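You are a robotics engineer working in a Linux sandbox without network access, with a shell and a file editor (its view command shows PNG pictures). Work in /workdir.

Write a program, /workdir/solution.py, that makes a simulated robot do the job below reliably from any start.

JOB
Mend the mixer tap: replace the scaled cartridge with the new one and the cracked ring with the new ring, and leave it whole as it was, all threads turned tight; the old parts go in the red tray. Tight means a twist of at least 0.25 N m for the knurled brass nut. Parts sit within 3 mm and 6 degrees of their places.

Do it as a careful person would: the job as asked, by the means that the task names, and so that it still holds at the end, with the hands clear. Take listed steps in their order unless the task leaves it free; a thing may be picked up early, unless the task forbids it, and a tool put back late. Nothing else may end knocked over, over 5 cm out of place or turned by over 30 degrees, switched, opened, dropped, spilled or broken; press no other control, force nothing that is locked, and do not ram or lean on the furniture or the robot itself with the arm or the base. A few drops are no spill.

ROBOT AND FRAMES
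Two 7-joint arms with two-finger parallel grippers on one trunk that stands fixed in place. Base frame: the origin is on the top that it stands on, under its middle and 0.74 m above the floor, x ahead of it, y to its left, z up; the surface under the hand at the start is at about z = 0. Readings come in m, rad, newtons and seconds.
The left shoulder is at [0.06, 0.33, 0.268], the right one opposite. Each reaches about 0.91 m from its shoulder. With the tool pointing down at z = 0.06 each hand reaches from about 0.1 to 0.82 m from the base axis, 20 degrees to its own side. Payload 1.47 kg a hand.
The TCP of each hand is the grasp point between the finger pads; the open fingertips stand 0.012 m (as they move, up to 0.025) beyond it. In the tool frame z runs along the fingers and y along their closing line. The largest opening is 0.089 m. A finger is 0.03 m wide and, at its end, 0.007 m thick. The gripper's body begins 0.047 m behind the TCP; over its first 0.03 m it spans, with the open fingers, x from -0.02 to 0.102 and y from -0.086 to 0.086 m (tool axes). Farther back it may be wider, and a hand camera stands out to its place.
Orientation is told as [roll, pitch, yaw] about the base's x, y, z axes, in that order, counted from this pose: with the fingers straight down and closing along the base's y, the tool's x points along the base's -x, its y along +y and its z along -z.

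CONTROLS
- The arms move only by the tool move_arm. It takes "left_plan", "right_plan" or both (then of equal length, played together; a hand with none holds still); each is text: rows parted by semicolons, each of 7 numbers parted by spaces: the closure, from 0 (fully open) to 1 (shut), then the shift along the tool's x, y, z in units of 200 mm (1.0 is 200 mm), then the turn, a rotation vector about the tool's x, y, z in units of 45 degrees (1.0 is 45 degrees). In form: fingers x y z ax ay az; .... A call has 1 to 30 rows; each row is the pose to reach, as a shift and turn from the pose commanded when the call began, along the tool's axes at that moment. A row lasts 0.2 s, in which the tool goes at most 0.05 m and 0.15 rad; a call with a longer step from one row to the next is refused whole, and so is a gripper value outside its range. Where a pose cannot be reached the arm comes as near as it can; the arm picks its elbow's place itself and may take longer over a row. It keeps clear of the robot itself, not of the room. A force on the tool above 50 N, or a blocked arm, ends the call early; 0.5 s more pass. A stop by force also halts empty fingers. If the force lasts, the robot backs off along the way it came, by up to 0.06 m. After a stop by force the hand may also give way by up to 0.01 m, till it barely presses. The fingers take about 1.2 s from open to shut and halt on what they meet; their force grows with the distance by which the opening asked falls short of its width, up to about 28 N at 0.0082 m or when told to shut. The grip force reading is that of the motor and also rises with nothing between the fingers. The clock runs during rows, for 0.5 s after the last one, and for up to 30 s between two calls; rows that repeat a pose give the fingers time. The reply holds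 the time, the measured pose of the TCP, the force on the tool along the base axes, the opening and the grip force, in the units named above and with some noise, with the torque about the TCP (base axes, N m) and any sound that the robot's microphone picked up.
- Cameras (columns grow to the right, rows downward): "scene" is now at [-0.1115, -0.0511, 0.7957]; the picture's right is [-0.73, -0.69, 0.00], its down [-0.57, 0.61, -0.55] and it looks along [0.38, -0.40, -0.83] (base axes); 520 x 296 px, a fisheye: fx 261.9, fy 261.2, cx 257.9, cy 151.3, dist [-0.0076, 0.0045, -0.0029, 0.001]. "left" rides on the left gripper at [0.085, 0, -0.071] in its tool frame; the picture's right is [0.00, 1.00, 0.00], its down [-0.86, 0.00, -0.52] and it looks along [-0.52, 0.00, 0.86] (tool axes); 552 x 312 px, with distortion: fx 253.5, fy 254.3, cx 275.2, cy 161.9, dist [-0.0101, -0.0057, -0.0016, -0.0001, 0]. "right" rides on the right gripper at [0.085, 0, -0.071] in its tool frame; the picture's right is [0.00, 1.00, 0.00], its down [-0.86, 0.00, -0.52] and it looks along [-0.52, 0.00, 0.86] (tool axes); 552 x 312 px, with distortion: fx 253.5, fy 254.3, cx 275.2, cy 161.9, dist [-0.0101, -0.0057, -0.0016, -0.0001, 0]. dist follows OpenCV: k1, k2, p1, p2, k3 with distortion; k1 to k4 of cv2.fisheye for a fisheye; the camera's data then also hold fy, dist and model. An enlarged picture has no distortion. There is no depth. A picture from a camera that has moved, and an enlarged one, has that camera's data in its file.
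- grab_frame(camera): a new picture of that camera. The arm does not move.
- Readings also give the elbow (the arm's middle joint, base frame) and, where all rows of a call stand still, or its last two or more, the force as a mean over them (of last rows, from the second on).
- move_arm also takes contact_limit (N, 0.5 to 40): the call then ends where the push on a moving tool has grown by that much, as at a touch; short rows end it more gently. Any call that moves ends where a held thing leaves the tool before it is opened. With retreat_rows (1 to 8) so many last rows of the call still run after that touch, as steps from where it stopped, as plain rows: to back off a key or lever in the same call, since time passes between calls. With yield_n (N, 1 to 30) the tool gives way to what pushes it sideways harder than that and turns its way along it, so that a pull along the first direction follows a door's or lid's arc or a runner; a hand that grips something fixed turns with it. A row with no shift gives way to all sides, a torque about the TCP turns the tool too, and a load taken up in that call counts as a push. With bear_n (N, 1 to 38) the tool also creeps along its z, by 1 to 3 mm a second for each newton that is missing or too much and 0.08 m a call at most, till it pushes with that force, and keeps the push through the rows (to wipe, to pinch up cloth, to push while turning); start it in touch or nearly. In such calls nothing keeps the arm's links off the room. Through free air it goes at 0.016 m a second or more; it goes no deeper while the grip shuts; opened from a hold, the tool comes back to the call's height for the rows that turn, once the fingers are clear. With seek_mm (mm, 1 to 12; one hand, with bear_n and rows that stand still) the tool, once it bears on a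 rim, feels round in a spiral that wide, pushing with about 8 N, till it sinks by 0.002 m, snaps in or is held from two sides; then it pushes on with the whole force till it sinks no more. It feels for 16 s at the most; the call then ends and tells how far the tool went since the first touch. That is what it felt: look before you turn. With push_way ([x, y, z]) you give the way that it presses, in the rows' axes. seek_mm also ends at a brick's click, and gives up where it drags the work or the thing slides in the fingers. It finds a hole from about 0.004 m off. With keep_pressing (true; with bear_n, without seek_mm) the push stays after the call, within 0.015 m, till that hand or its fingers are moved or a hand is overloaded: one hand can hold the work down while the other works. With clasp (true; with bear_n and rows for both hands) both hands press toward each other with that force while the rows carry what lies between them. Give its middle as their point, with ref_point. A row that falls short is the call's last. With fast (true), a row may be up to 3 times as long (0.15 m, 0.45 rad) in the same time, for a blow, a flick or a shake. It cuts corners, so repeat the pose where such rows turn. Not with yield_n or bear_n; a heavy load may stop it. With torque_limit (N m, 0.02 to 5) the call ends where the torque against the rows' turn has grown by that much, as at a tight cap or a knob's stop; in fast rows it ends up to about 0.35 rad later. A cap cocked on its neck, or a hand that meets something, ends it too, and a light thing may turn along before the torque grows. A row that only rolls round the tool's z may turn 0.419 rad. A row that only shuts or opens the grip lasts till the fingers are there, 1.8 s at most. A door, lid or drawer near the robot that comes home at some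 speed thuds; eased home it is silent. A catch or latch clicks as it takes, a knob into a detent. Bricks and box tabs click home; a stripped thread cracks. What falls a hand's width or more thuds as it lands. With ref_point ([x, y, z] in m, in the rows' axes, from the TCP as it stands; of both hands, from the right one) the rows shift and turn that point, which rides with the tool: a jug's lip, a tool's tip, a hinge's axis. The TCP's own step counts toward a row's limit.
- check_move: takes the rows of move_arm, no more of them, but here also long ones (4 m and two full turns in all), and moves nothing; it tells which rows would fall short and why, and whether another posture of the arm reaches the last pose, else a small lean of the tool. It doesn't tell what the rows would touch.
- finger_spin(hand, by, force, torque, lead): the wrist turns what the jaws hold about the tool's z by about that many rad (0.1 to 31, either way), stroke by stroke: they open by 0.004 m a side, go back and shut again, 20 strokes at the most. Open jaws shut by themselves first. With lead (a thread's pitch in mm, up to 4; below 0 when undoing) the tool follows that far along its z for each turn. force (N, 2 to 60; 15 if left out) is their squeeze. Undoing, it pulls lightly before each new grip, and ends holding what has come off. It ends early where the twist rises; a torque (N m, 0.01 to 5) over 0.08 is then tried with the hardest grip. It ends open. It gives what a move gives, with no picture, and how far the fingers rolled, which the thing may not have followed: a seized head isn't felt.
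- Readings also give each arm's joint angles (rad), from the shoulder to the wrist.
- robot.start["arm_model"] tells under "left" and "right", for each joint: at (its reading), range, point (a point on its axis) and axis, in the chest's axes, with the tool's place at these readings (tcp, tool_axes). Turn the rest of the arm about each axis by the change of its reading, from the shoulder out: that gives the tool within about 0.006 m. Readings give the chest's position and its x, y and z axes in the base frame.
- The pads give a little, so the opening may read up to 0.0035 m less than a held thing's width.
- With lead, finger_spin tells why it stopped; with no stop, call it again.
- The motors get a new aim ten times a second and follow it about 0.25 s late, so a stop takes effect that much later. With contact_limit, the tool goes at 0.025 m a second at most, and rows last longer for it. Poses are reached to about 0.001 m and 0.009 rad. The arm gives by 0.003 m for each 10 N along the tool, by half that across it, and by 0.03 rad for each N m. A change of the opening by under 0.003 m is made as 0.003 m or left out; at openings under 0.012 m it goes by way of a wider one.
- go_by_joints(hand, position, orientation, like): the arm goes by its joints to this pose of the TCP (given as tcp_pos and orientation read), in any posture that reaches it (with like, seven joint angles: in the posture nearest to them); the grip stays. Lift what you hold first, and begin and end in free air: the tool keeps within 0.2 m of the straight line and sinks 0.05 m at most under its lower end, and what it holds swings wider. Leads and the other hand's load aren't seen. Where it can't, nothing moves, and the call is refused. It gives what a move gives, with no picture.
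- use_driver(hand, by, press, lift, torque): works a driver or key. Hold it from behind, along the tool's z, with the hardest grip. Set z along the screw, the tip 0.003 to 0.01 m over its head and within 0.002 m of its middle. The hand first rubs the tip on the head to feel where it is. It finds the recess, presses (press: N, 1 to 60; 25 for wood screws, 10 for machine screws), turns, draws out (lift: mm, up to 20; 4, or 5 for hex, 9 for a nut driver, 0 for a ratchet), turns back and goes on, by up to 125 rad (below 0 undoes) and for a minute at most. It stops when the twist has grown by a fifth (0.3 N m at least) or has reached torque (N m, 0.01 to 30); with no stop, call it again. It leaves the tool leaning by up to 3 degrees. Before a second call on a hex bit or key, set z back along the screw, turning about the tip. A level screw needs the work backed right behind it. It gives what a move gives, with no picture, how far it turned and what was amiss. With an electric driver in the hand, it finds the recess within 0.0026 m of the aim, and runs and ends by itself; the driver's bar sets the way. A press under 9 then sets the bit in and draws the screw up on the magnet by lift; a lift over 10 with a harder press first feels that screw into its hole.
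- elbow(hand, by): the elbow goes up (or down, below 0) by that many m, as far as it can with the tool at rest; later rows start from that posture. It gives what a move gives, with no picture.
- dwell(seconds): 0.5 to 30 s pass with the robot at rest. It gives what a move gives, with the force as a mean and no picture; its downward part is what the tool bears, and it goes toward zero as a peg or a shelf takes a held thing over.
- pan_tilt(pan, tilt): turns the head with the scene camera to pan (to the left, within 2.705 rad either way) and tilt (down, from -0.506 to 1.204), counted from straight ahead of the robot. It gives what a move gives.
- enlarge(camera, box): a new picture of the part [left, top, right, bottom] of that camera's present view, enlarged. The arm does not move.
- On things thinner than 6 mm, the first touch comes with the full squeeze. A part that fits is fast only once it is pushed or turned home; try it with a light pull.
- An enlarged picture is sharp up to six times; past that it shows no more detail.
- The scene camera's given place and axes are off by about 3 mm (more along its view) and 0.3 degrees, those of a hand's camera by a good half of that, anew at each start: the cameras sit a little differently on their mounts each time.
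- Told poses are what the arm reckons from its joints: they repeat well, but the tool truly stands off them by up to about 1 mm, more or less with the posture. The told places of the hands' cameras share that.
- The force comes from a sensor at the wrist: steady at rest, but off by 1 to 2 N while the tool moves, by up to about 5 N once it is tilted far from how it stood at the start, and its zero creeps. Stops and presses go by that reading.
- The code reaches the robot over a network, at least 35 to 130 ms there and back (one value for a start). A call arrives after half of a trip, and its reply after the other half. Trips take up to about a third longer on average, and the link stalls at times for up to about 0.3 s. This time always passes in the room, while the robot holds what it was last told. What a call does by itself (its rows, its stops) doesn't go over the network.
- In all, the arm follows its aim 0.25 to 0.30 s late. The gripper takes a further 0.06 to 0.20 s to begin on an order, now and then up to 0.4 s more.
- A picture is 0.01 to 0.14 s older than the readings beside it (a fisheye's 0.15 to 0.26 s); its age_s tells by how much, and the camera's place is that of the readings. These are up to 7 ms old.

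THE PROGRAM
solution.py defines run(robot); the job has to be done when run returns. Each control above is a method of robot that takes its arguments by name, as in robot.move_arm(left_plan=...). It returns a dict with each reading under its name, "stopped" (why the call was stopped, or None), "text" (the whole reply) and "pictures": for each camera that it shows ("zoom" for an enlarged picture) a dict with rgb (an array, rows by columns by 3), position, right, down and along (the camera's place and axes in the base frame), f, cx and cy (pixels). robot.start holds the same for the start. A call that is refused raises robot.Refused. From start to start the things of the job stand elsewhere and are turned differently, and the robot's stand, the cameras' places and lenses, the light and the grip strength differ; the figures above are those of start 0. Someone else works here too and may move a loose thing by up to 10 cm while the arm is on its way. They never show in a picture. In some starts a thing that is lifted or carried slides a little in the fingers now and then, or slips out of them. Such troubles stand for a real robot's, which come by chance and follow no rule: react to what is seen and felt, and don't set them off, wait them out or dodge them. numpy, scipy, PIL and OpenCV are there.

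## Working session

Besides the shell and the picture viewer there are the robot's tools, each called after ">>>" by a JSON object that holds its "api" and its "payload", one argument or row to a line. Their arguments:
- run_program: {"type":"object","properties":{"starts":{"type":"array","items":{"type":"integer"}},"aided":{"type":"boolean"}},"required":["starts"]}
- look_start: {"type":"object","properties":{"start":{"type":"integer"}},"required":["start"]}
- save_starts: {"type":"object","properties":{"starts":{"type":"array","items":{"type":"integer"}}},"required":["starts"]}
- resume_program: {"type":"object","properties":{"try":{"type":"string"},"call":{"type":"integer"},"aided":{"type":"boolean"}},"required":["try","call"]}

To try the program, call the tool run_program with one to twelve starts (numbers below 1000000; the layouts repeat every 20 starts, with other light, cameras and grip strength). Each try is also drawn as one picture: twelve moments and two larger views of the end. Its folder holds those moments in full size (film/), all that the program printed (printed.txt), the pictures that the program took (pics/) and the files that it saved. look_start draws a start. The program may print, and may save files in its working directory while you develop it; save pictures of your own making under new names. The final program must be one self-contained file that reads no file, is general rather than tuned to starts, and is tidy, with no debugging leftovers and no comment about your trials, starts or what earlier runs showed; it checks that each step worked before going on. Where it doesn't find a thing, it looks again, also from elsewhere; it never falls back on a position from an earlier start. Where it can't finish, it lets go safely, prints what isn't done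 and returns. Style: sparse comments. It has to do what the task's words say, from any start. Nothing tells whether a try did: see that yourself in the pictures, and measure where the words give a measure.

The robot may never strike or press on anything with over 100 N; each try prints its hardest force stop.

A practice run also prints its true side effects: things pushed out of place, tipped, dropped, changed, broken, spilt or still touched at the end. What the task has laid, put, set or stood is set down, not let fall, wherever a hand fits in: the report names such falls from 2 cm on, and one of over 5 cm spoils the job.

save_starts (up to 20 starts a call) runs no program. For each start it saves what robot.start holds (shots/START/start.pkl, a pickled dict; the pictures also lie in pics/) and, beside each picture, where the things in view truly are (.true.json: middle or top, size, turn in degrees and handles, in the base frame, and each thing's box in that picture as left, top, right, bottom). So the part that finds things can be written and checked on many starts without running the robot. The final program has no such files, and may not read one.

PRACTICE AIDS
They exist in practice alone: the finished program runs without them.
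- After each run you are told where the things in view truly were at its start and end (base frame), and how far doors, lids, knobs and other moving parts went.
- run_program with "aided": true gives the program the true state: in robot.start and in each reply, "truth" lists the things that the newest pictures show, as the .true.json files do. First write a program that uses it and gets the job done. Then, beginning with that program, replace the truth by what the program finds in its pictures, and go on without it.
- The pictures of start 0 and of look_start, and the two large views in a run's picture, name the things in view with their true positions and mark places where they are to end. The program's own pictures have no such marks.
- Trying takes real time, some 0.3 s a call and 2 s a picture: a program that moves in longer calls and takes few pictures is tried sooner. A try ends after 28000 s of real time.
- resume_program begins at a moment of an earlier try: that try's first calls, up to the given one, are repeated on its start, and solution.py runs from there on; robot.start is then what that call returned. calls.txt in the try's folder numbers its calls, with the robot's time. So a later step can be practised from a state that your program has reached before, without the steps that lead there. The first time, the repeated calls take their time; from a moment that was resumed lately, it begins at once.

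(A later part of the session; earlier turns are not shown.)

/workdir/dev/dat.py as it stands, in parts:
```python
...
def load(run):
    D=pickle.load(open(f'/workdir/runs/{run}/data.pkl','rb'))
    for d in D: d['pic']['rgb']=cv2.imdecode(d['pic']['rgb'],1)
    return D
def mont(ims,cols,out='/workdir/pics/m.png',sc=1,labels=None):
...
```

View /workdir/pics/m.png

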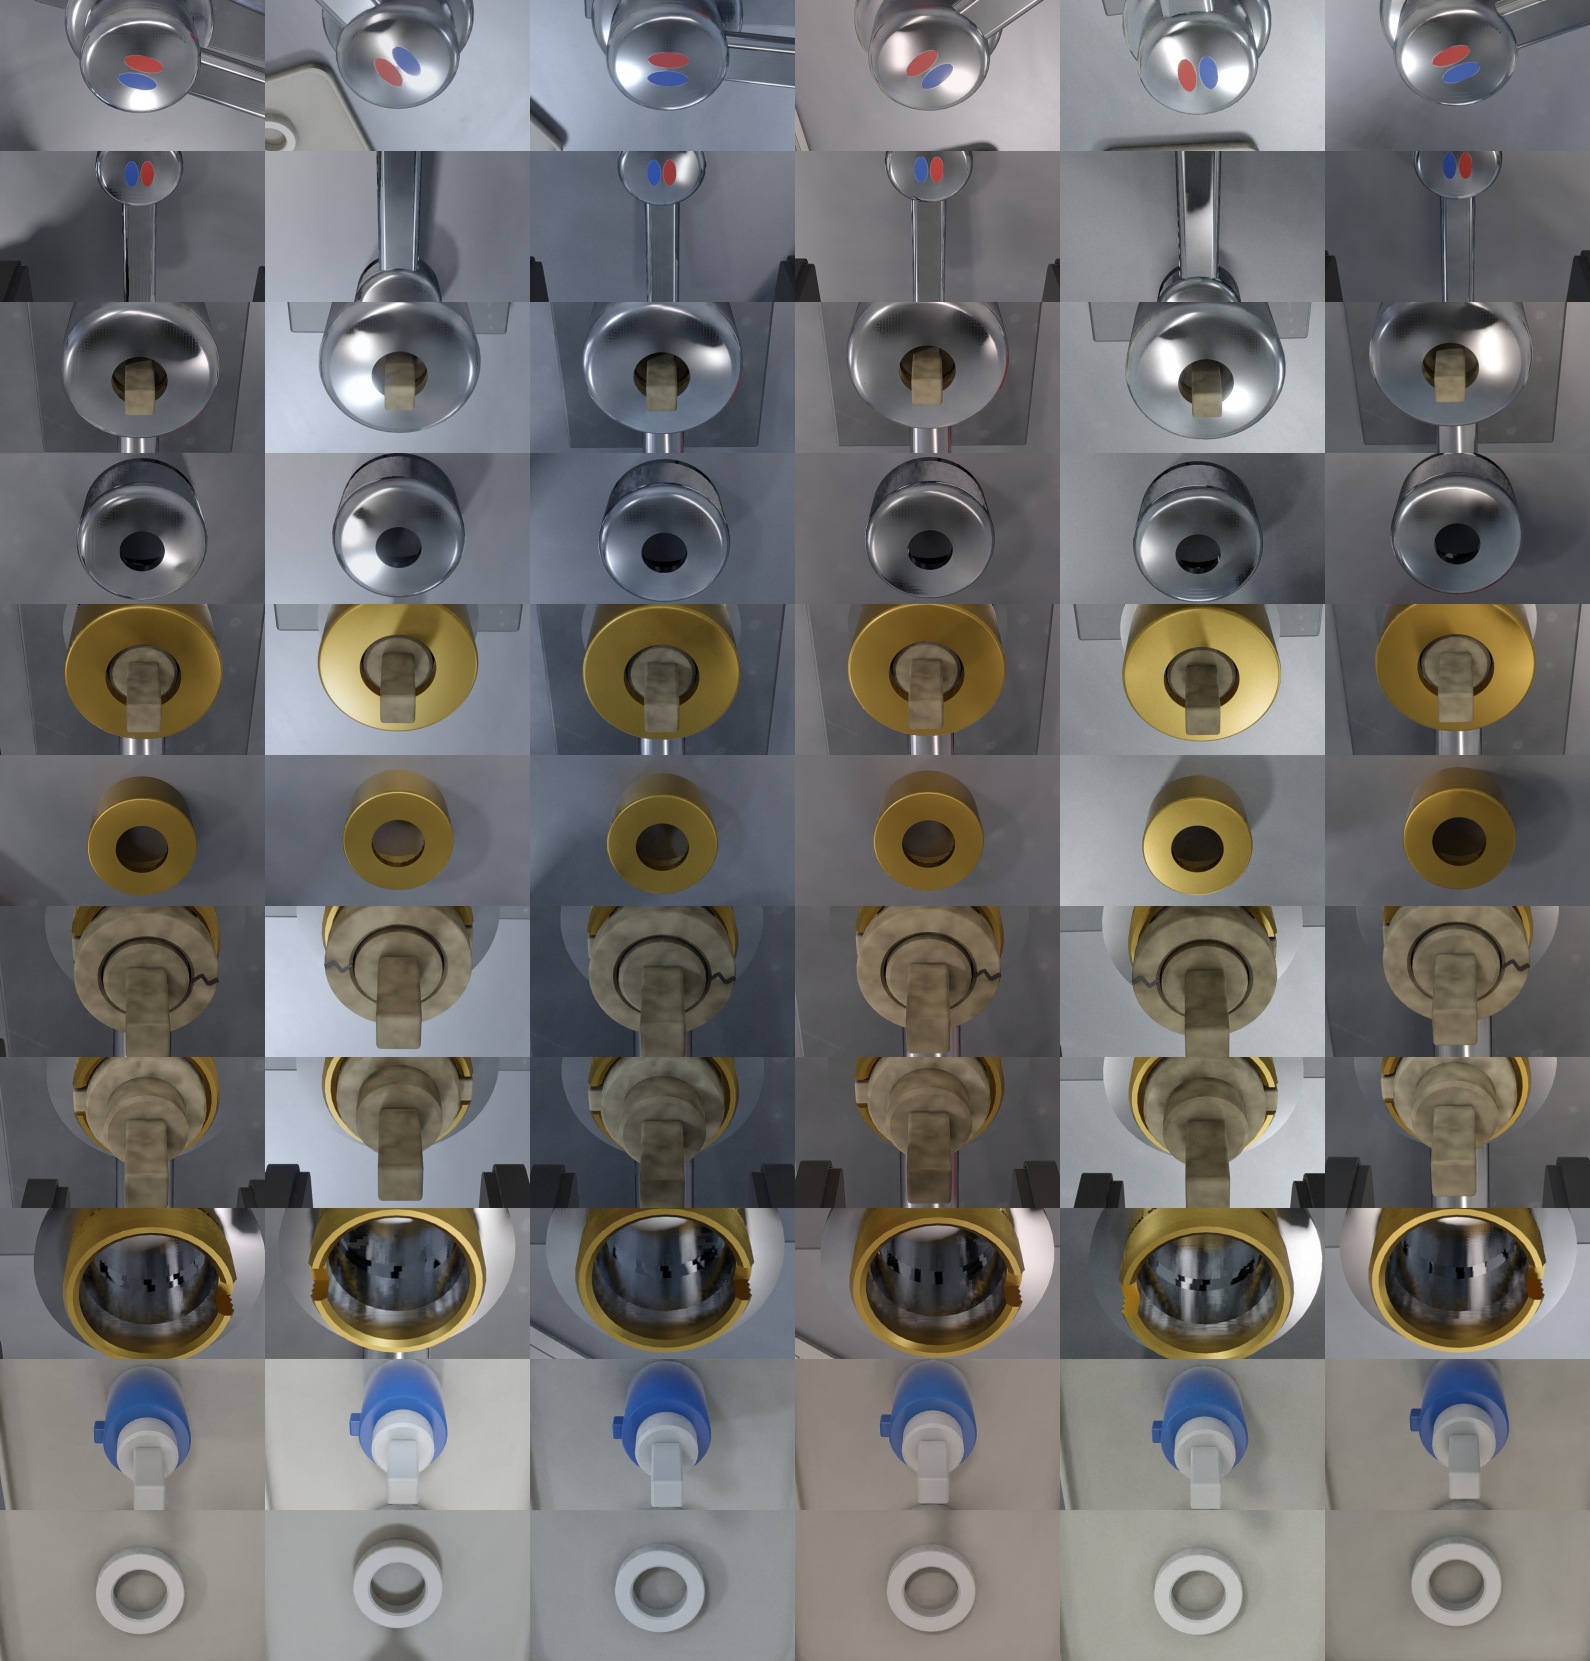

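```bash
cd /workdir; ls; ls dev runs; cat dev/base.py; cat dev/plan.py
```

```text
dev
pics
runs
shots
solution.py
start0
survey.py
dev:
base.py
dat.py
e1.py
e2.py
e3.py
e4.py
e5.py
e6.py
e7.py
mont.py
plan.py

runs:
002_start1
003_start1
004_start1
005_start1
006_start1
007_start1
008_start1
009_start1
010_start1
011_start0
011_start2
011_start3
011_start5
012_start10
012_start11
012_start12
012_start13
012_start14
012_start15
012_start16
012_start4
012_start6
012_start7
012_start8
012_start9
import numpy as np, cv2, pickle, time
from scipy.spatial.transform import Rotation as Rot
PI=np.pi
R0=np.diag([-1.,1.,-1.])
def ori2R(o): return Rot.from_euler('xyz',o).as_matrix()@R0
def R2ori(R): return Rot.from_matrix(R@R0).as_euler('xyz')
def rz(a): return Rot.from_euler('z',a).as_matrix()
def down(yaw,pitch=0,roll=0):
    return rz(yaw)@Rot.from_euler('xy',[roll,pitch]).as_matrix()@R0
def yaw_of(R): return np.arctan2(-R[0,1],R[1,1])
def wrap(a): return (a+PI)%(2*PI)-PI
def tip(gap): return .012+np.sqrt(.055**2-(.035465-(.0889-gap)/2)**2)-.042039
def clo(gap): return float(np.clip(1-gap/.0889,0,1))
def extra(r):
    return [l for l in r['text'].split('\n') if not l.startswith(('left_','right_','t:','chest','head')) and 'joints allow' not in l]
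def show(r,h,tag=''):
    print(tag,'t',r['t'],h[0],r[h+'_tcp_pos'],r[h+'_orientation'],'F',r[h+'_contact_force'],'M',r[h+'_moment'],'gap',r[h+'_finger_gap'],r[h+'_finger_force'],[e[:90] for e in extra(r)] or '')
class Arm:
    def __init__(s,robot,h):
        s.r=robot;s.h=h;s.sync(robot.start);s.c=clo(robot.start[h+'_finger_gap']) if robot.start[h+'_finger_force']<5 else 1
        s.sh=np.array([.06,.33 if h=='left' else -.33]);s.sg=1 if h=='left' else -1
    def sync(s,r):
        s.p=np.array(r[s.h+'_tcp_pos']);s.R=ori2R(r[s.h+'_orientation']);s.last=r
    def az(s,p): return np.arctan2(p[1]-s.sh[1],p[0]-s.sh[0])
    def turn_to(s,p,yaw):
        y=yaw_of(s.R);w0=PI+s.sg*s.last[s.h+'_joint angles'][6]
        w=w0+wrap(y-s.az(s.p)-w0)
        return ((yaw-s.az(p))%(2*PI)+s.az(p))-(w+s.az(s.p))
    def go(s,p=None,R=None,c=None,step=.045,n=1,tag='',near=False,**kw):
        p=s.p if p is None else np.array(p,float)
        turn=0
        if R is None: R=s.R
        else: turn=wrap(yaw_of(R)-yaw_of(s.R)) if near else s.turn_to(p,yaw_of(R))
        c=s.c if c is None else c
        lean=Rot.from_matrix(s.R.T@rz(-turn)@R).as_rotvec()
        n=int(max(n,np.ceil(np.linalg.norm(p-s.p)/step),np.ceil((abs(turn)+np.linalg.norm(lean))/.14)))
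        P=[(s.p+(p-s.p)*k/n,rz(turn*k/n)@s.R@Rot.from_rotvec(lean*k/n).as_matrix()) for k in range(1,n+1)]
        for i in range(0,n,20):
            ch=P[i:i+20]
            rows=';'.join(' '.join('%.5f'%v for v in [c,*(s.R.T@(a-s.p)/.2),*(Rot.from_matrix(s.R.T@B).as_rotvec()/(PI/4))]) for a,B in ch)
            r=s.r.move_arm(**{s.h+'_plan':rows},**kw)
            s.c=c;s.p,s.R=ch[-1];s.last=r
            if tag: show(r,s.h,tag)
            if 'out of reach' in r['text']:
                show(r,s.h,'FAIL');raise RuntimeError(r['text'])
            m=np.array(r[s.h+'_tcp_pos'])
            if r['stopped'] or kw.get('bear_n') or kw.get('yield_n'): s.sync(r);break
            if np.linalg.norm(r[s.h+'_contact_force'])<1.5:
                s.p=s.p+.4*(m-s.p)
                s.R=s.R@Rot.from_rotvec(.4*Rot.from_matrix(s.R.T@ori2R(r[s.h+'_orientation'])).as_rotvec()).as_matrix()
        return r
def truth(r):
    return {x['name']:x for x in r['truth']}
CAMP=np.array([.085,0,-.071]);CAMA=np.array([-.5189,0,.8548])
def view(A,tg,yaw,pitch,dist,up=.25,zoom=None):
    R=down(yaw,pitch)
    d=CAMA+up*np.array([.8548,0,.5189]);d/=np.linalg.norm(d)
    A.go(np.array(tg)-R@(CAMP+d*dist),R)
    if zoom: return zoomat(A,tg,zoom)
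def zoomat(A,tg,w):
    r=A.last;h=A.h
    p=np.array(r[h+'_tcp_pos']);R=ori2R(r[h+'_orientation'])
    v=R.T@(np.array(tg)-p)-CAMP
    z=v@CAMA;u=275+253.5*v[1]/z;vv=162+254*(v@np.array([-.8548,0,-.5189]))/z
    hh=w*312/552
    u=np.clip(u,w/2,552-w/2);vv=np.clip(vv,hh/2,312-hh/2)
    return A.r.enlarge(camera=h,box=[int(u-w/2),int(vv-hh/2),int(u+w/2),int(vv+hh/2)])
def pt(r,names=None):
    for n,t in truth(r).items():
        if names is None or any(k in n for k in names): print('   T',n,t.get('centre'),t['yaw'],t.get('tilt'),t.get('foot_top_z'))
def unit(a): return np.array([np.cos(a),np.sin(a)])
def boxdist(P,b):
    c,yaw,h=b[0],b[1],b[2]
    d=np.abs((P-c)@np.array([unit(yaw),unit(yaw+PI/2)]).T)-h
    return np.linalg.norm(np.maximum(d,0),axis=-1)+np.minimum(d.max(-1),0)
def hand_discs(gap,z):
    f=gap/2+.014
    return [(0,f,.02,z-.025),(0,-f,.02,z-.025),(0,.05,.04,z+.03),(0,-.05,.04,z+.03),(-.07,0,.038,z+.04),(0,0,.075,z+.1)]
def clearance(P,yaw,discs,obs):
    best=np.full(len(P),.06)
    for a,b,r,z in discs:
        Q=P+a*unit(yaw)+b*unit(yaw+PI/2)
        for o in obs:
            if o[3]>z-.008: best=np.minimum(best,boxdist(Q,o)-r)
    return best
def obstacles(T,skip=()):
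    o=[(np.array([.06,.33]),0,np.array([.075,.075]),.4),(np.array([.06,-.33]),0,np.array([.075,.075]),.4),(np.array([-.07,0]),0,np.array([.12,.08]),.8)]
    for n,t in T.items():
        if 'centre' not in t or n in skip or 'yaw' not in t: continue
        c=np.array(t['centre'][:2]);y=np.radians(t['yaw']);h=np.array(t['size'][:2])/2
        if n=='leaflet':
            for z in np.arange(0,.27,.03):
                o.append((c+unit(y+PI/2)*z/4,y,h-[0,z/4],z+.03))
        elif n=='mixer tap body':
            a=c-.062*unit(y)
            o+=[(a+.04*unit(y),y,np.array([.085,.06]),.012),(a,y,np.array([.028,.028]),.161),(a+.085*unit(y),y,np.array([.085,.014]),.085)]
        else: o.append((c,y,h,t['foot_top_z'][1]))
    return o
def wmargin(A,P,yaw):
    P=np.atleast_2d(P)
    return np.abs(wrap(yaw-np.arctan2(P[:,1]-A.sh[1],P[:,0]-A.sh[0])))
def find_spot(A,T,name,gap,z,ax,extra_discs,yaws):
    X,Y=np.meshgrid(np.arange(.1,.55,.01),np.arange(-.6,.5,.01));P=np.c_[X.ravel(),Y.ravel()]
    d=np.linalg.norm(P-A.sh,axis=1);P=P[(d>.27)&(d<.58)]
    obs=obstacles(T,[name]);best=None
    for y in yaws:
        c=clearance(P,y,hand_discs(gap,z)+extra_discs,obs)
        s=np.minimum(c,.035)-.03*np.linalg.norm(P-ax[:2],axis=1)-.001*abs(wrap(y-yaws[0]))-(wmargin(A,P,y)<.7)
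        k=s.argmax()
        if best is None or s[k]>best[0]: best=(s[k],P[k],y,c[k])
    print('spot',name,best)
    return best[1],best[2]
def best_yaw(A,T,p,gap,z,yaws,skip):
    obs=obstacles(T,skip);P=np.array([p[:2]])
    sc=[min(clearance(P,y,hand_discs(gap,z),obs)[0],.03)+.01*min(wmargin(A,P,y)[0],1.2)-(wmargin(A,P,y)[0]<.35) for y in yaws]
    return yaws[int(np.argmax(sc))]
class Spy:
    def __init__(s,robot):
        s._r=robot;s.start=robot.start;s.Refused=robot.Refused;s.T={};s.data=[];s.tag='start';s.n=0;s.last=robot.start;s.note(robot.start,'start');s.held=None
    def note(s,r,call):
        if 't' in r: s.last=r
        if 'truth' in r:
            for n,t in truth(r).items():
                if n in s.T and 'centre' in t and n!=getattr(s,'held',None):
                    d=np.linalg.norm(np.array(t['centre'])-s.T[n]['centre'])
                    if d>.0025: print('  MOVED',s.tag,s.n,n,s.T[n]['centre'],s.T[n].get('yaw'),'->',t['centre'],t.get('yaw'),t.get('tilt'))
                s.T[n]=t
        for k,p in r.get('pictures',{}).items():
            q=dict(p);q['rgb']=cv2.imencode('.png',p['rgb'])[1]
            s.data.append(dict(tag=s.tag,cam=k,pic=q,n=s.n,truth=dict(s.T),read={a:b for a,b in s.last.items() if a not in('pictures','truth','text','arm_model')}))
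    def __getattr__(s,name):
        def f(**kw):
            r=getattr(s._r,name)(**kw);s.n+=1;s.note(r,name);return r
        return f
    def save(s): pickle.dump(s.data,open('data.pkl','wb'))
```

```bash
cd /workdir; cat dev/e7.py; cat dev/dat.py; cat start0/pics/000_left.json; cat shots/0/pics/*left*.true.json | head -100
```

```text
def run(robot):
    S=Spy(robot);t0=time.time()
    try: job(S)
    finally: S.save();print('real',time.time()-t0)
def job(S):
    L=Arm(S,'left');Rr=Arm(S,'right');T=S.T
    L.go([.42,.17,.43],down(0,.545))
    Rr.go([.42,-.2 if Rr.p[1]>-.33 else -.44,.43],down(0,.545))
    S.tag='survey';S.grab_frame(camera='left');S.grab_frame(camera='right')
    def axis():
        for n in ['chrome cover','knurled brass nut','cracked ring']:
            if n in T and T[n]['centre'][2]>.1 and n!=S.held and abs(T[n]['centre'][2]-.113)<.006: return np.array(T[n]['centre'][:2]),np.radians(T['mixer tap body']['yaw'])
        t=T['mixer tap body'];y=np.radians(t['yaw']);return np.array(t['centre'][:2])-.062*unit(y),y
    if 'red tray' not in T: t=T['scrap tray'];T['red tray']=dict(centre=t['top'][:2]+[.013],size=[.16,.12,.025],yaw=t['yaw'],foot_top_z=[0,.025])
    ax,ty=axis()
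    A,B=(L,Rr) if ax[1]>-.04 else (Rr,L)
    pb=np.array([.3,.52*B.sg,.42]);B.go(pb,down(yaw_of(B.R)+B.az(pb)-B.az(B.p)))
    def Z(tag,tg,w): S.tag=tag;zoomat(A,tg,w)
    def inhand(tag,name):
        S.tag=tag;r=S.enlarge(camera=A.h,box=[165,160,385,284]);t=T[name]
        R=ori2R(A.last[A.h+'_orientation'])
        print('  inhand',tag,name,np.round(R.T@(np.array(t['centre'])-A.last[A.h+'_tcp_pos'])*1000,1),'dyaw',round(np.degrees(wrap(np.radians(t['yaw'])-yaw_of(R)))),'tilt',t['tilt'],'gap',A.last[A.h+'_finger_gap'])
    def pull(name,n=14):
        z0=A.last[A.h+'_tcp_pos'][2];F=[]
        for k in range(n):
            r=A.go(A.p+[0,0,.002]);F.append((r[A.h+'_contact_force'][2],round((r[A.h+'_tcp_pos'][2]-z0)*1000,1),T['mixer tap body']['tilt']))
            if F[-1][1]>3 and F[-1][0]>-2.5: break
        print('  pull',name,F)
    def setdown(name,p,yaw,z,gap):
        A.go([*ax,.215]);inhand('held0',name)
        q=A.sh+(p-A.sh)*min(1,.64/np.linalg.norm(p-A.sh))
        A.go([*q,.215],down(yaw));A.go([*p,z+.012]);inhand('held1',name)
        r=A.go([*p,z-.006],contact_limit=3,n=6);print('  set',name,z,r[A.h+'_tcp_pos'][2],T[name]['foot_top_z'],T[name]['tilt'])
        A.go(c=clo(gap));S.held=None
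        A.go([*p,.12]);Z('parked '+name,T[name]['centre'],150)
        A.go([*q,.215])
    # calibration views
    az=A.az(ax)
    A.go([*ax,.3],down(az+.6 if wrap(yaw_of(A.R)-A.az(A.p))>0 else az-.6))
    S.tag='hover';S.grab_frame(camera=A.h);Z('dots',[*ax,.161],110)
    for w,z in [(.6,.215),(2.2,.215),(3.8,.215),(5.4,.215),(3.8,.3)]:
        A.go([*ax,z],down(az+w));Z('dots',[*ax,.161],130)
    gy=best_yaw(A,T,ax,.06,.16,[ty,ty+PI],['chrome lever','chrome cover','mixer tap body']);flip=abs(wrap(gy-ty))>1
    A.go([*ax,.215],down(gy),c=clo(.06));A.go([*ax,.161]);A.go(c=1);S.held='chrome lever';inhand('grip','chrome lever')
    pull('lever')
    Y=[gy+k*PI/6 for k in [0,1,-1,2,-2,3,-3,4,-4,5,-5,6]]
    sg=-1 if flip else 1
    p,y=find_spot(A,T,'chrome lever',.06,.028,ax,[(0,0,.02,0),(sg*.04,0,.015,.005),(sg*.075,0,.015,.005)],Y)
    setdown('chrome lever',p,y,.028,.06)
    A.go([*ax,.2],down(gy),c=clo(.075));Z('cover on',[*ax,.135],130);ax,ty=axis()
    A.go([*ax,.127]);A.go(c=1);S.held='chrome cover';inhand('grip','chrome cover');pull('cover')
    p,y=find_spot(A,T,'chrome cover',.075,.032,ax,[(0,0,.027,0)],Y)
    setdown('chrome cover',p,y,.032,.075)
    A.go([*ax,.19],down(gy),c=clo(.062));Z('nut on',[*ax,.128],120);ax,ty=axis()
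    A.go([*ax,.19],down(az+.6));A.go([*ax,.126]);S.held='knurled brass nut'
    for k in range(3):
        r=S.finger_spin(hand=A.h,by=-30,lead=-2,force=25);show(r,A.h,'spin');pt(r,['nut','body']);A.sync(r)
        if r['stopped']: break
    A.c=1;inhand('grip','knurled brass nut')
    A.go([*A.p[:2],.215])
    p,y=find_spot(A,T,'knurled brass nut',.066,.028,ax,[(0,0,.023,0)],Y)
    setdown('knurled brass nut',p,y,.029,.066)
    A.go([*ax,.18],down(gy),c=clo(.05));Z('ring on',[*ax,.125],100);ax,ty=axis()
    A.go([*ax,.1135+tip(.034)]);A.go(c=1);S.held='cracked ring';inhand('grip','cracked ring');pull('ring')
    tr=T['red tray'];c=np.array(tr['centre'][:2]);u=unit(np.radians(tr['yaw']));u=u*np.sign(u@(c-A.sh))
    yy=np.radians(tr['yaw'])
    p=c+.005*u;setdown('cracked ring',p,best_yaw(A,T,p,.05,.03,[yy+PI/2,yy-PI/2],['red tray']),.0295,.046)
    A.go([*ax,.18],down(gy),c=clo(.03));Z('stem',[*ax,.125],100);ax,ty=axis()
    A.go([*ax,.149]);A.go(c=1);S.held='scaled cartridge';inhand('grip','scaled cartridge');pull('cartridge',25)
    p=c-.042*u;setdown('scaled cartridge',p,best_yaw(A,T,p,.03,.07,[yy,yy+PI],['red tray']),.075,.03)
    for y in [gy,gy+PI/2,gy+PI]:
        if wmargin(A,ax,y)[0]>.3:
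            A.go([*ax,.16],down(y),c=clo(.05));Z('collar',[*ax,.105],95)
    ax,ty=axis();A.go([*ax,.16],down(gy),c=0);A.go([*ax,.1]);A.go(c=1);S.held='mixer tap body';print('body gap',A.last[A.h+'_finger_gap']);p0=A.p.copy()
    pull('tap',12);A.go(p0);A.go(c=0);S.held=None
    A.go([*ax,.215])
    for n in ['new cartridge','new ring']:
        t=T[n];y=np.radians(t['yaw']);y=best_yaw(A,T,t['centre'],.03,.07,[y,y+PI],[n,'parts tray'])
        A.go([*t['centre'][:2],.215],down(y));S.tag='over '+n;S.grab_frame(camera=A.h)
        t=T[n];A.go([*t['centre'][:2],.12]);Z('near '+n,t['centre'],130);A.go([*t['centre'][:2],.215])
import pickle,cv2,numpy as np,glob
def load(run):
    D=pickle.load(open(f'/workdir/runs/{run}/data.pkl','rb'))
    for d in D: d['pic']['rgb']=cv2.imdecode(d['pic']['rgb'],1)
    return D
def mont(ims,cols,out='/workdir/pics/m.png',sc=1,labels=None):
    ims=[cv2.resize(i,None,fx=sc,fy=sc,interpolation=cv2.INTER_AREA) if sc!=1 else i for i in ims]
    ims=[np.dstack([i]*3) if i.ndim==2 else i for i in ims]
    h=max(i.shape[0] for i in ims);w=max(i.shape[1] for i in ims)
    W=np.zeros((h*((len(ims)+cols-1)//cols),w*cols,3),np.uint8)
    for k,i in enumerate(ims):
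        y,x=(k//cols)*h,(k%cols)*w
        W[y:y+i.shape[0],x:x+i.shape[1]]=np.clip(i,0,255)
        if labels: cv2.putText(W,labels[k],(x+2,y+11),0,.4,(255,255,0),1)
    cv2.imwrite(out,W[...,::-1])
{"position": [0.3058, -0.0117, 0.4661], "right": [-0.0011, 1.0, -0.0013], "down": [0.8548, 0.0016, 0.5189], "along": [0.5189, -0.0006, -0.8548], "f": 253.5, "cx": 275.2, "cy": 161.9, "fy": 254.3, "dist": [-0.0101, -0.0057, -0.0016, -0.0001, 0], "model": "radial", "age_s": 0.025}{"time_s": 0.0, "things": [{"name": "mixer tap body", "centre": [0.233, -0.371, 0.054], "size": [0.214, 0.12, 0.107], "yaw": -100.0, "tilt": 0, "foot_top_z": [0.0, 0.107], "box": [19, -4, 108, 15]}, {"name": "new cartridge", "centre": [0.262, -0.045, 0.037], "size": [0.03, 0.033, 0.066], "yaw": -109.0, "tilt": 0, "foot_top_z": [0.004, 0.07]}, {"name": "new ring", "centre": [0.241, -0.112, 0.008], "size": [0.034, 0.034, 0.008], "yaw": -109.0, "tilt": 0, "foot_top_z": [0.004, 0.012]}, {"name": "chrome cover", "centre": [0.244, -0.31, 0.113], "size": [0.054, 0.054, 0.036], "yaw": -100.0, "tilt": 0, "foot_top_z": [0.095, 0.131]}, {"name": "chrome lever", "centre": [0.237, -0.345, 0.147], "size": [0.108, 0.038, 0.028], "yaw": -100.0, "tilt": 0, "foot_top_z": [0.133, 0.161]}, {"name": "scrap tray", "top": [0.298, -0.698, 0.004], "size": [0.154, 0.114], "yaw": -53.0}, {"name": "leaflet", "centre": [0.468, -0.294, 0.133], "size": [0.42, 0.193, 0.265], "yaw": -86.0, "tilt": 0, "foot_top_z": [0.0, 0.265], "box": [-10, 44, 244, 239]}, {"name": "parts tray", "centre": [0.252, -0.079, 0.006], "size": [0.16, 0.12, 0.011], "yaw": -109.0, "tilt": 0, "foot_top_z": [0.0, 0.011], "box": [178, -5, 279, 27]}]}
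```

View /workdir/start0/pics/000_scene.png

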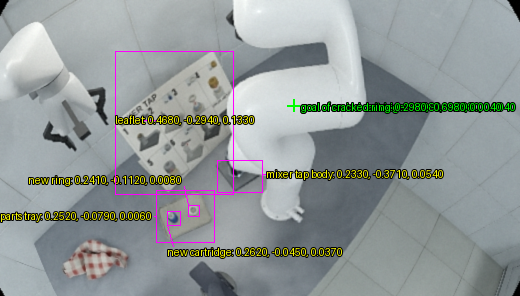

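```bash
cd /workdir; cat > /tmp/m.py <<'E'
import sys;sys.path.insert(0,'dev')
from dat import *
D=load('012_start4')
print([(d['tag'],d['cam']) for d in D])
ims=[d['pic']['rgb'] for d in D if d['tag'] in('survey','hover','collar','stem','near new cartridge','near new ring','ring on','nut on')]
mont(ims,3)
E
python /tmp/m.py
```

```text
[('start', 'scene'), ('start', 'right'), ('start', 'left'), ('survey', 'left'), ('survey', 'right'), ('hover', 'right'), ('dots', 'zoom'), ('dots', 'zoom'), ('dots', 'zoom'), ('dots', 'zoom'), ('dots', 'zoom'), ('dots', 'zoom'), ('grip', 'zoom'), ('held0', 'zoom'), ('held1', 'zoom'), ('parked chrome lever', 'zoom'), ('cover on', 'zoom'), ('grip', 'zoom'), ('held0', 'zoom'), ('held1', 'zoom'), ('parked chrome cover', 'zoom'), ('nut on', 'zoom'), ('grip', 'zoom'), ('held0', 'zoom'), ('held1', 'zoom'), ('parked knurled brass nut', 'zoom'), ('ring on', 'zoom'), ('grip', 'zoom'), ('held0', 'zoom'), ('held1', 'zoom'), ('parked cracked ring', 'zoom'), ('stem', 'zoom'), ('grip', 'zoom'), ('held0', 'zoom'), ('held1', 'zoom'), ('parked scaled cartridge', 'zoom'), ('collar', 'zoom'), ('collar', 'zoom'), ('collar', 'zoom'), ('over new cartridge', 'right'), ('near new cartridge', 'zoom'), ('over new ring', 'right'), ('near new ring', 'zoom')]
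```

View /workdir/pics/m.png

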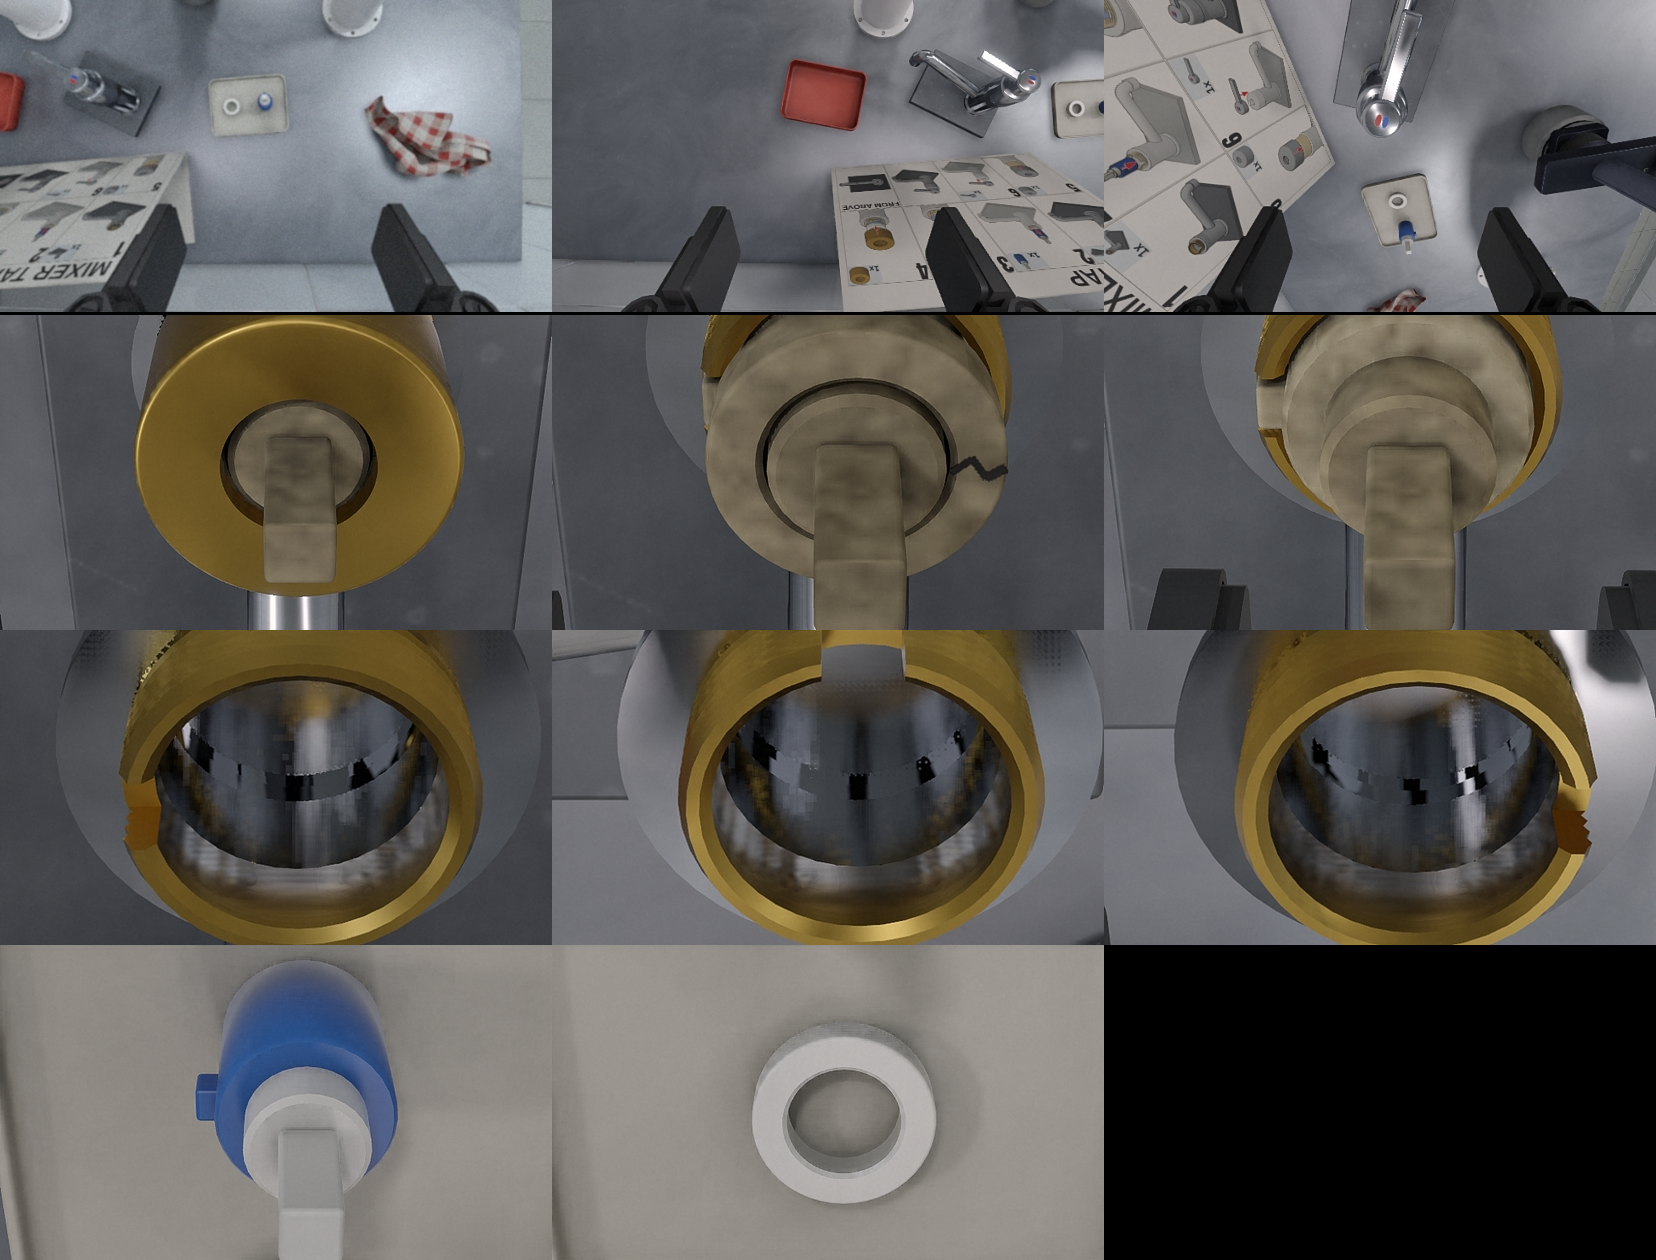

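```bash
cd /workdir; cat > /tmp/m.py <<'E'
import sys;sys.path.insert(0,'dev')
from dat import *
D=load('012_start4')
d=D[8]
print({k:v for k,v in d['pic'].items() if k!='rgb'})
print(d['read'])
for k,v in d['truth'].items(): print(v)
print({k:v for k,v in D[3]['pic'].items() if k!='rgb'})
print({k:v for k,v in D[0]['pic'].items() if k!='rgb'})
ims=[]
for s in [4,6,7,8,9,10,11,12,13,14,15,16]:
    D=load(f'012_start{s}')
    ims+=[d['pic']['rgb'] for d in D if d['tag'] in('survey',)][::-1]
mont(ims,4,sc=.85)
E
python /tmp/m.py
```

```text
{'position': array([ 0.3405, -0.1523,  0.2854]), 'right': array([-0.1666, -0.9861, -0.0016]), 'down': array([-0.8424,  0.1415,  0.5199]), 'along': array([-0.5124,  0.0879, -0.8543]), 'f': 1074.2, 'cx': 272.5, 'cy': 103.6, 'age_s': 0.094}
{'stopped': None, 't': 14.5, 'left_tcp_pos': [0.3003, 0.52, 0.4202], 'left_orientation': [0.002, 0.0, 1.087], 'left_contact_force': [0.0, -0.1, 0.0], 'left_moment': [0.03, 0.0, 0.01], 'left_finger_gap': 0.0887, 'left_finger_force': 0.1, 'left_joint angles': [-0.01, -0.592, -0.41, 1.96, -0.227, 1.731, -2.447], 'left_elbow': [-0.0639, 0.3501, 0.538], 'right_tcp_pos': [0.2571, -0.1363, 0.215], 'right_orientation': [-0.002, -0.004, 2.976], 'right_contact_force': [-0.1, 0.1, -0.1], 'right_moment': [-0.03, -0.03, -0.01], 'right_finger_gap': 0.0887, 'right_finger_force': 0.1, 'right_joint angles': [0.262, -0.757, 0.438, 2.655, 0.319, 1.213, 0.641], 'right_elbow': [-0.1069, -0.3519, 0.514], "right joints allow a turn about the tool's z of": [2.967, -5.236], 'chest position': [0.0, 0.0001, 0.2682], 'chest axes': [[1.0, 0.0, 0.0], [0.0, 1.0, 0.0], [0.0, 0.0, 1.0]], 'head pan, tilt': [-0.496, 0.899]}
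{'name': 'mixer tap body', 'centre': [0.23, -0.192, 0.054], 'size': [0.214, 0.12, 0.107], 'yaw': -116.0, 'tilt': 0, 'foot_top_z': [0.0, 0.107]}
{'name': 'new cartridge', 'centre': [0.261, 0.148, 0.037], 'size': [0.03, 0.033, 0.066], 'yaw': -86.0, 'tilt': 0, 'foot_top_z': [0.004, 0.07]}
{'name': 'new ring', 'centre': [0.268, 0.078, 0.008], 'size': [0.034, 0.034, 0.008], 'yaw': -86.0, 'tilt': 0, 'foot_top_z': [0.004, 0.012]}
{'name': 'chrome cover', 'centre': [0.257, -0.137, 0.113], 'size': [0.054, 0.054, 0.036], 'yaw': -116.0, 'tilt': 0, 'foot_top_z': [0.095, 0.131]}
{'name': 'chrome lever', 'centre': [0.242, -0.168, 0.147], 'size': [0.108, 0.038, 0.028], 'yaw': -116.0, 'tilt': 0, 'foot_top_z': [0.133, 0.161]}
{'name': 'leaflet', 'centre': [0.473, -0.22, 0.133], 'size': [0.42, 0.193, 0.265], 'yaw': -85.0, 'tilt': 0, 'foot_top_z': [0.0, 0.265]}
{'name': 'red tray', 'centre': [0.247, -0.453, 0.013], 'size': [0.16, 0.12, 0.025], 'yaw': -101.0, 'tilt': 0, 'foot_top_z': [0.0, 0.025]}
{'name': 'parts tray', 'centre': [0.265, 0.113, 0.006], 'size': [0.16, 0.12, 0.011], 'yaw': -86.0, 'tilt': 0, 'foot_top_z': [0.0, 0.011]}
{'name': 'scrap tray', 'top': [0.247, -0.453, 0.004], 'size': [0.154, 0.114], 'yaw': -101.0}
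{'name': 'red towel', 'centre': [0.349, 0.49, 0.023], 'corners': [[0.246, 0.388, 0.014], [0.305, 0.365, 0.007], [0.416, 0.576, 0.001], [0.339, 0.582, 0.041]], 'top_z': 0.068, 'own_corners': [[0.388, 0.52, 0.006], [0.394, 0.607, 0.015], [0.361, 0.477, 0.056], [0.271, 0.373, 0.001]], 'lies_open': 0.2}
{'position': array([0.3825, 0.1692, 0.5339]), 'right': array([1.9e-03, 1.0e+00, 9.0e-04]), 'down': array([ 1.0e+00, -1.9e-03, -1.0e-04]), 'along': array([-1.e-04,  9.e-04, -1.e+00]), 'f': 253.5, 'cx': 275.2, 'cy': 161.9, 'fy': 254.3, 'dist': array([-0.0101, -0.0057, -0.0016, -0.0001,  0.    ]), 'model': 'radial', 'age_s': 0.09}
{'position': array([-0.0935, -0.036 ,  0.8021]), 'right': array([-0.4759, -0.8795,  0.    ]), 'down': array([-0.688 ,  0.3722, -0.623 ]), 'along': array([ 0.5479, -0.2965, -0.7822]), 'f': 261.9, 'cx': 257.9, 'cy': 151.3, 'fy': 261.2, 'dist': array([-0.0076,  0.0045, -0.0029,  0.001 ]), 'model': 'fisheye', 'age_s': 0.222}
```

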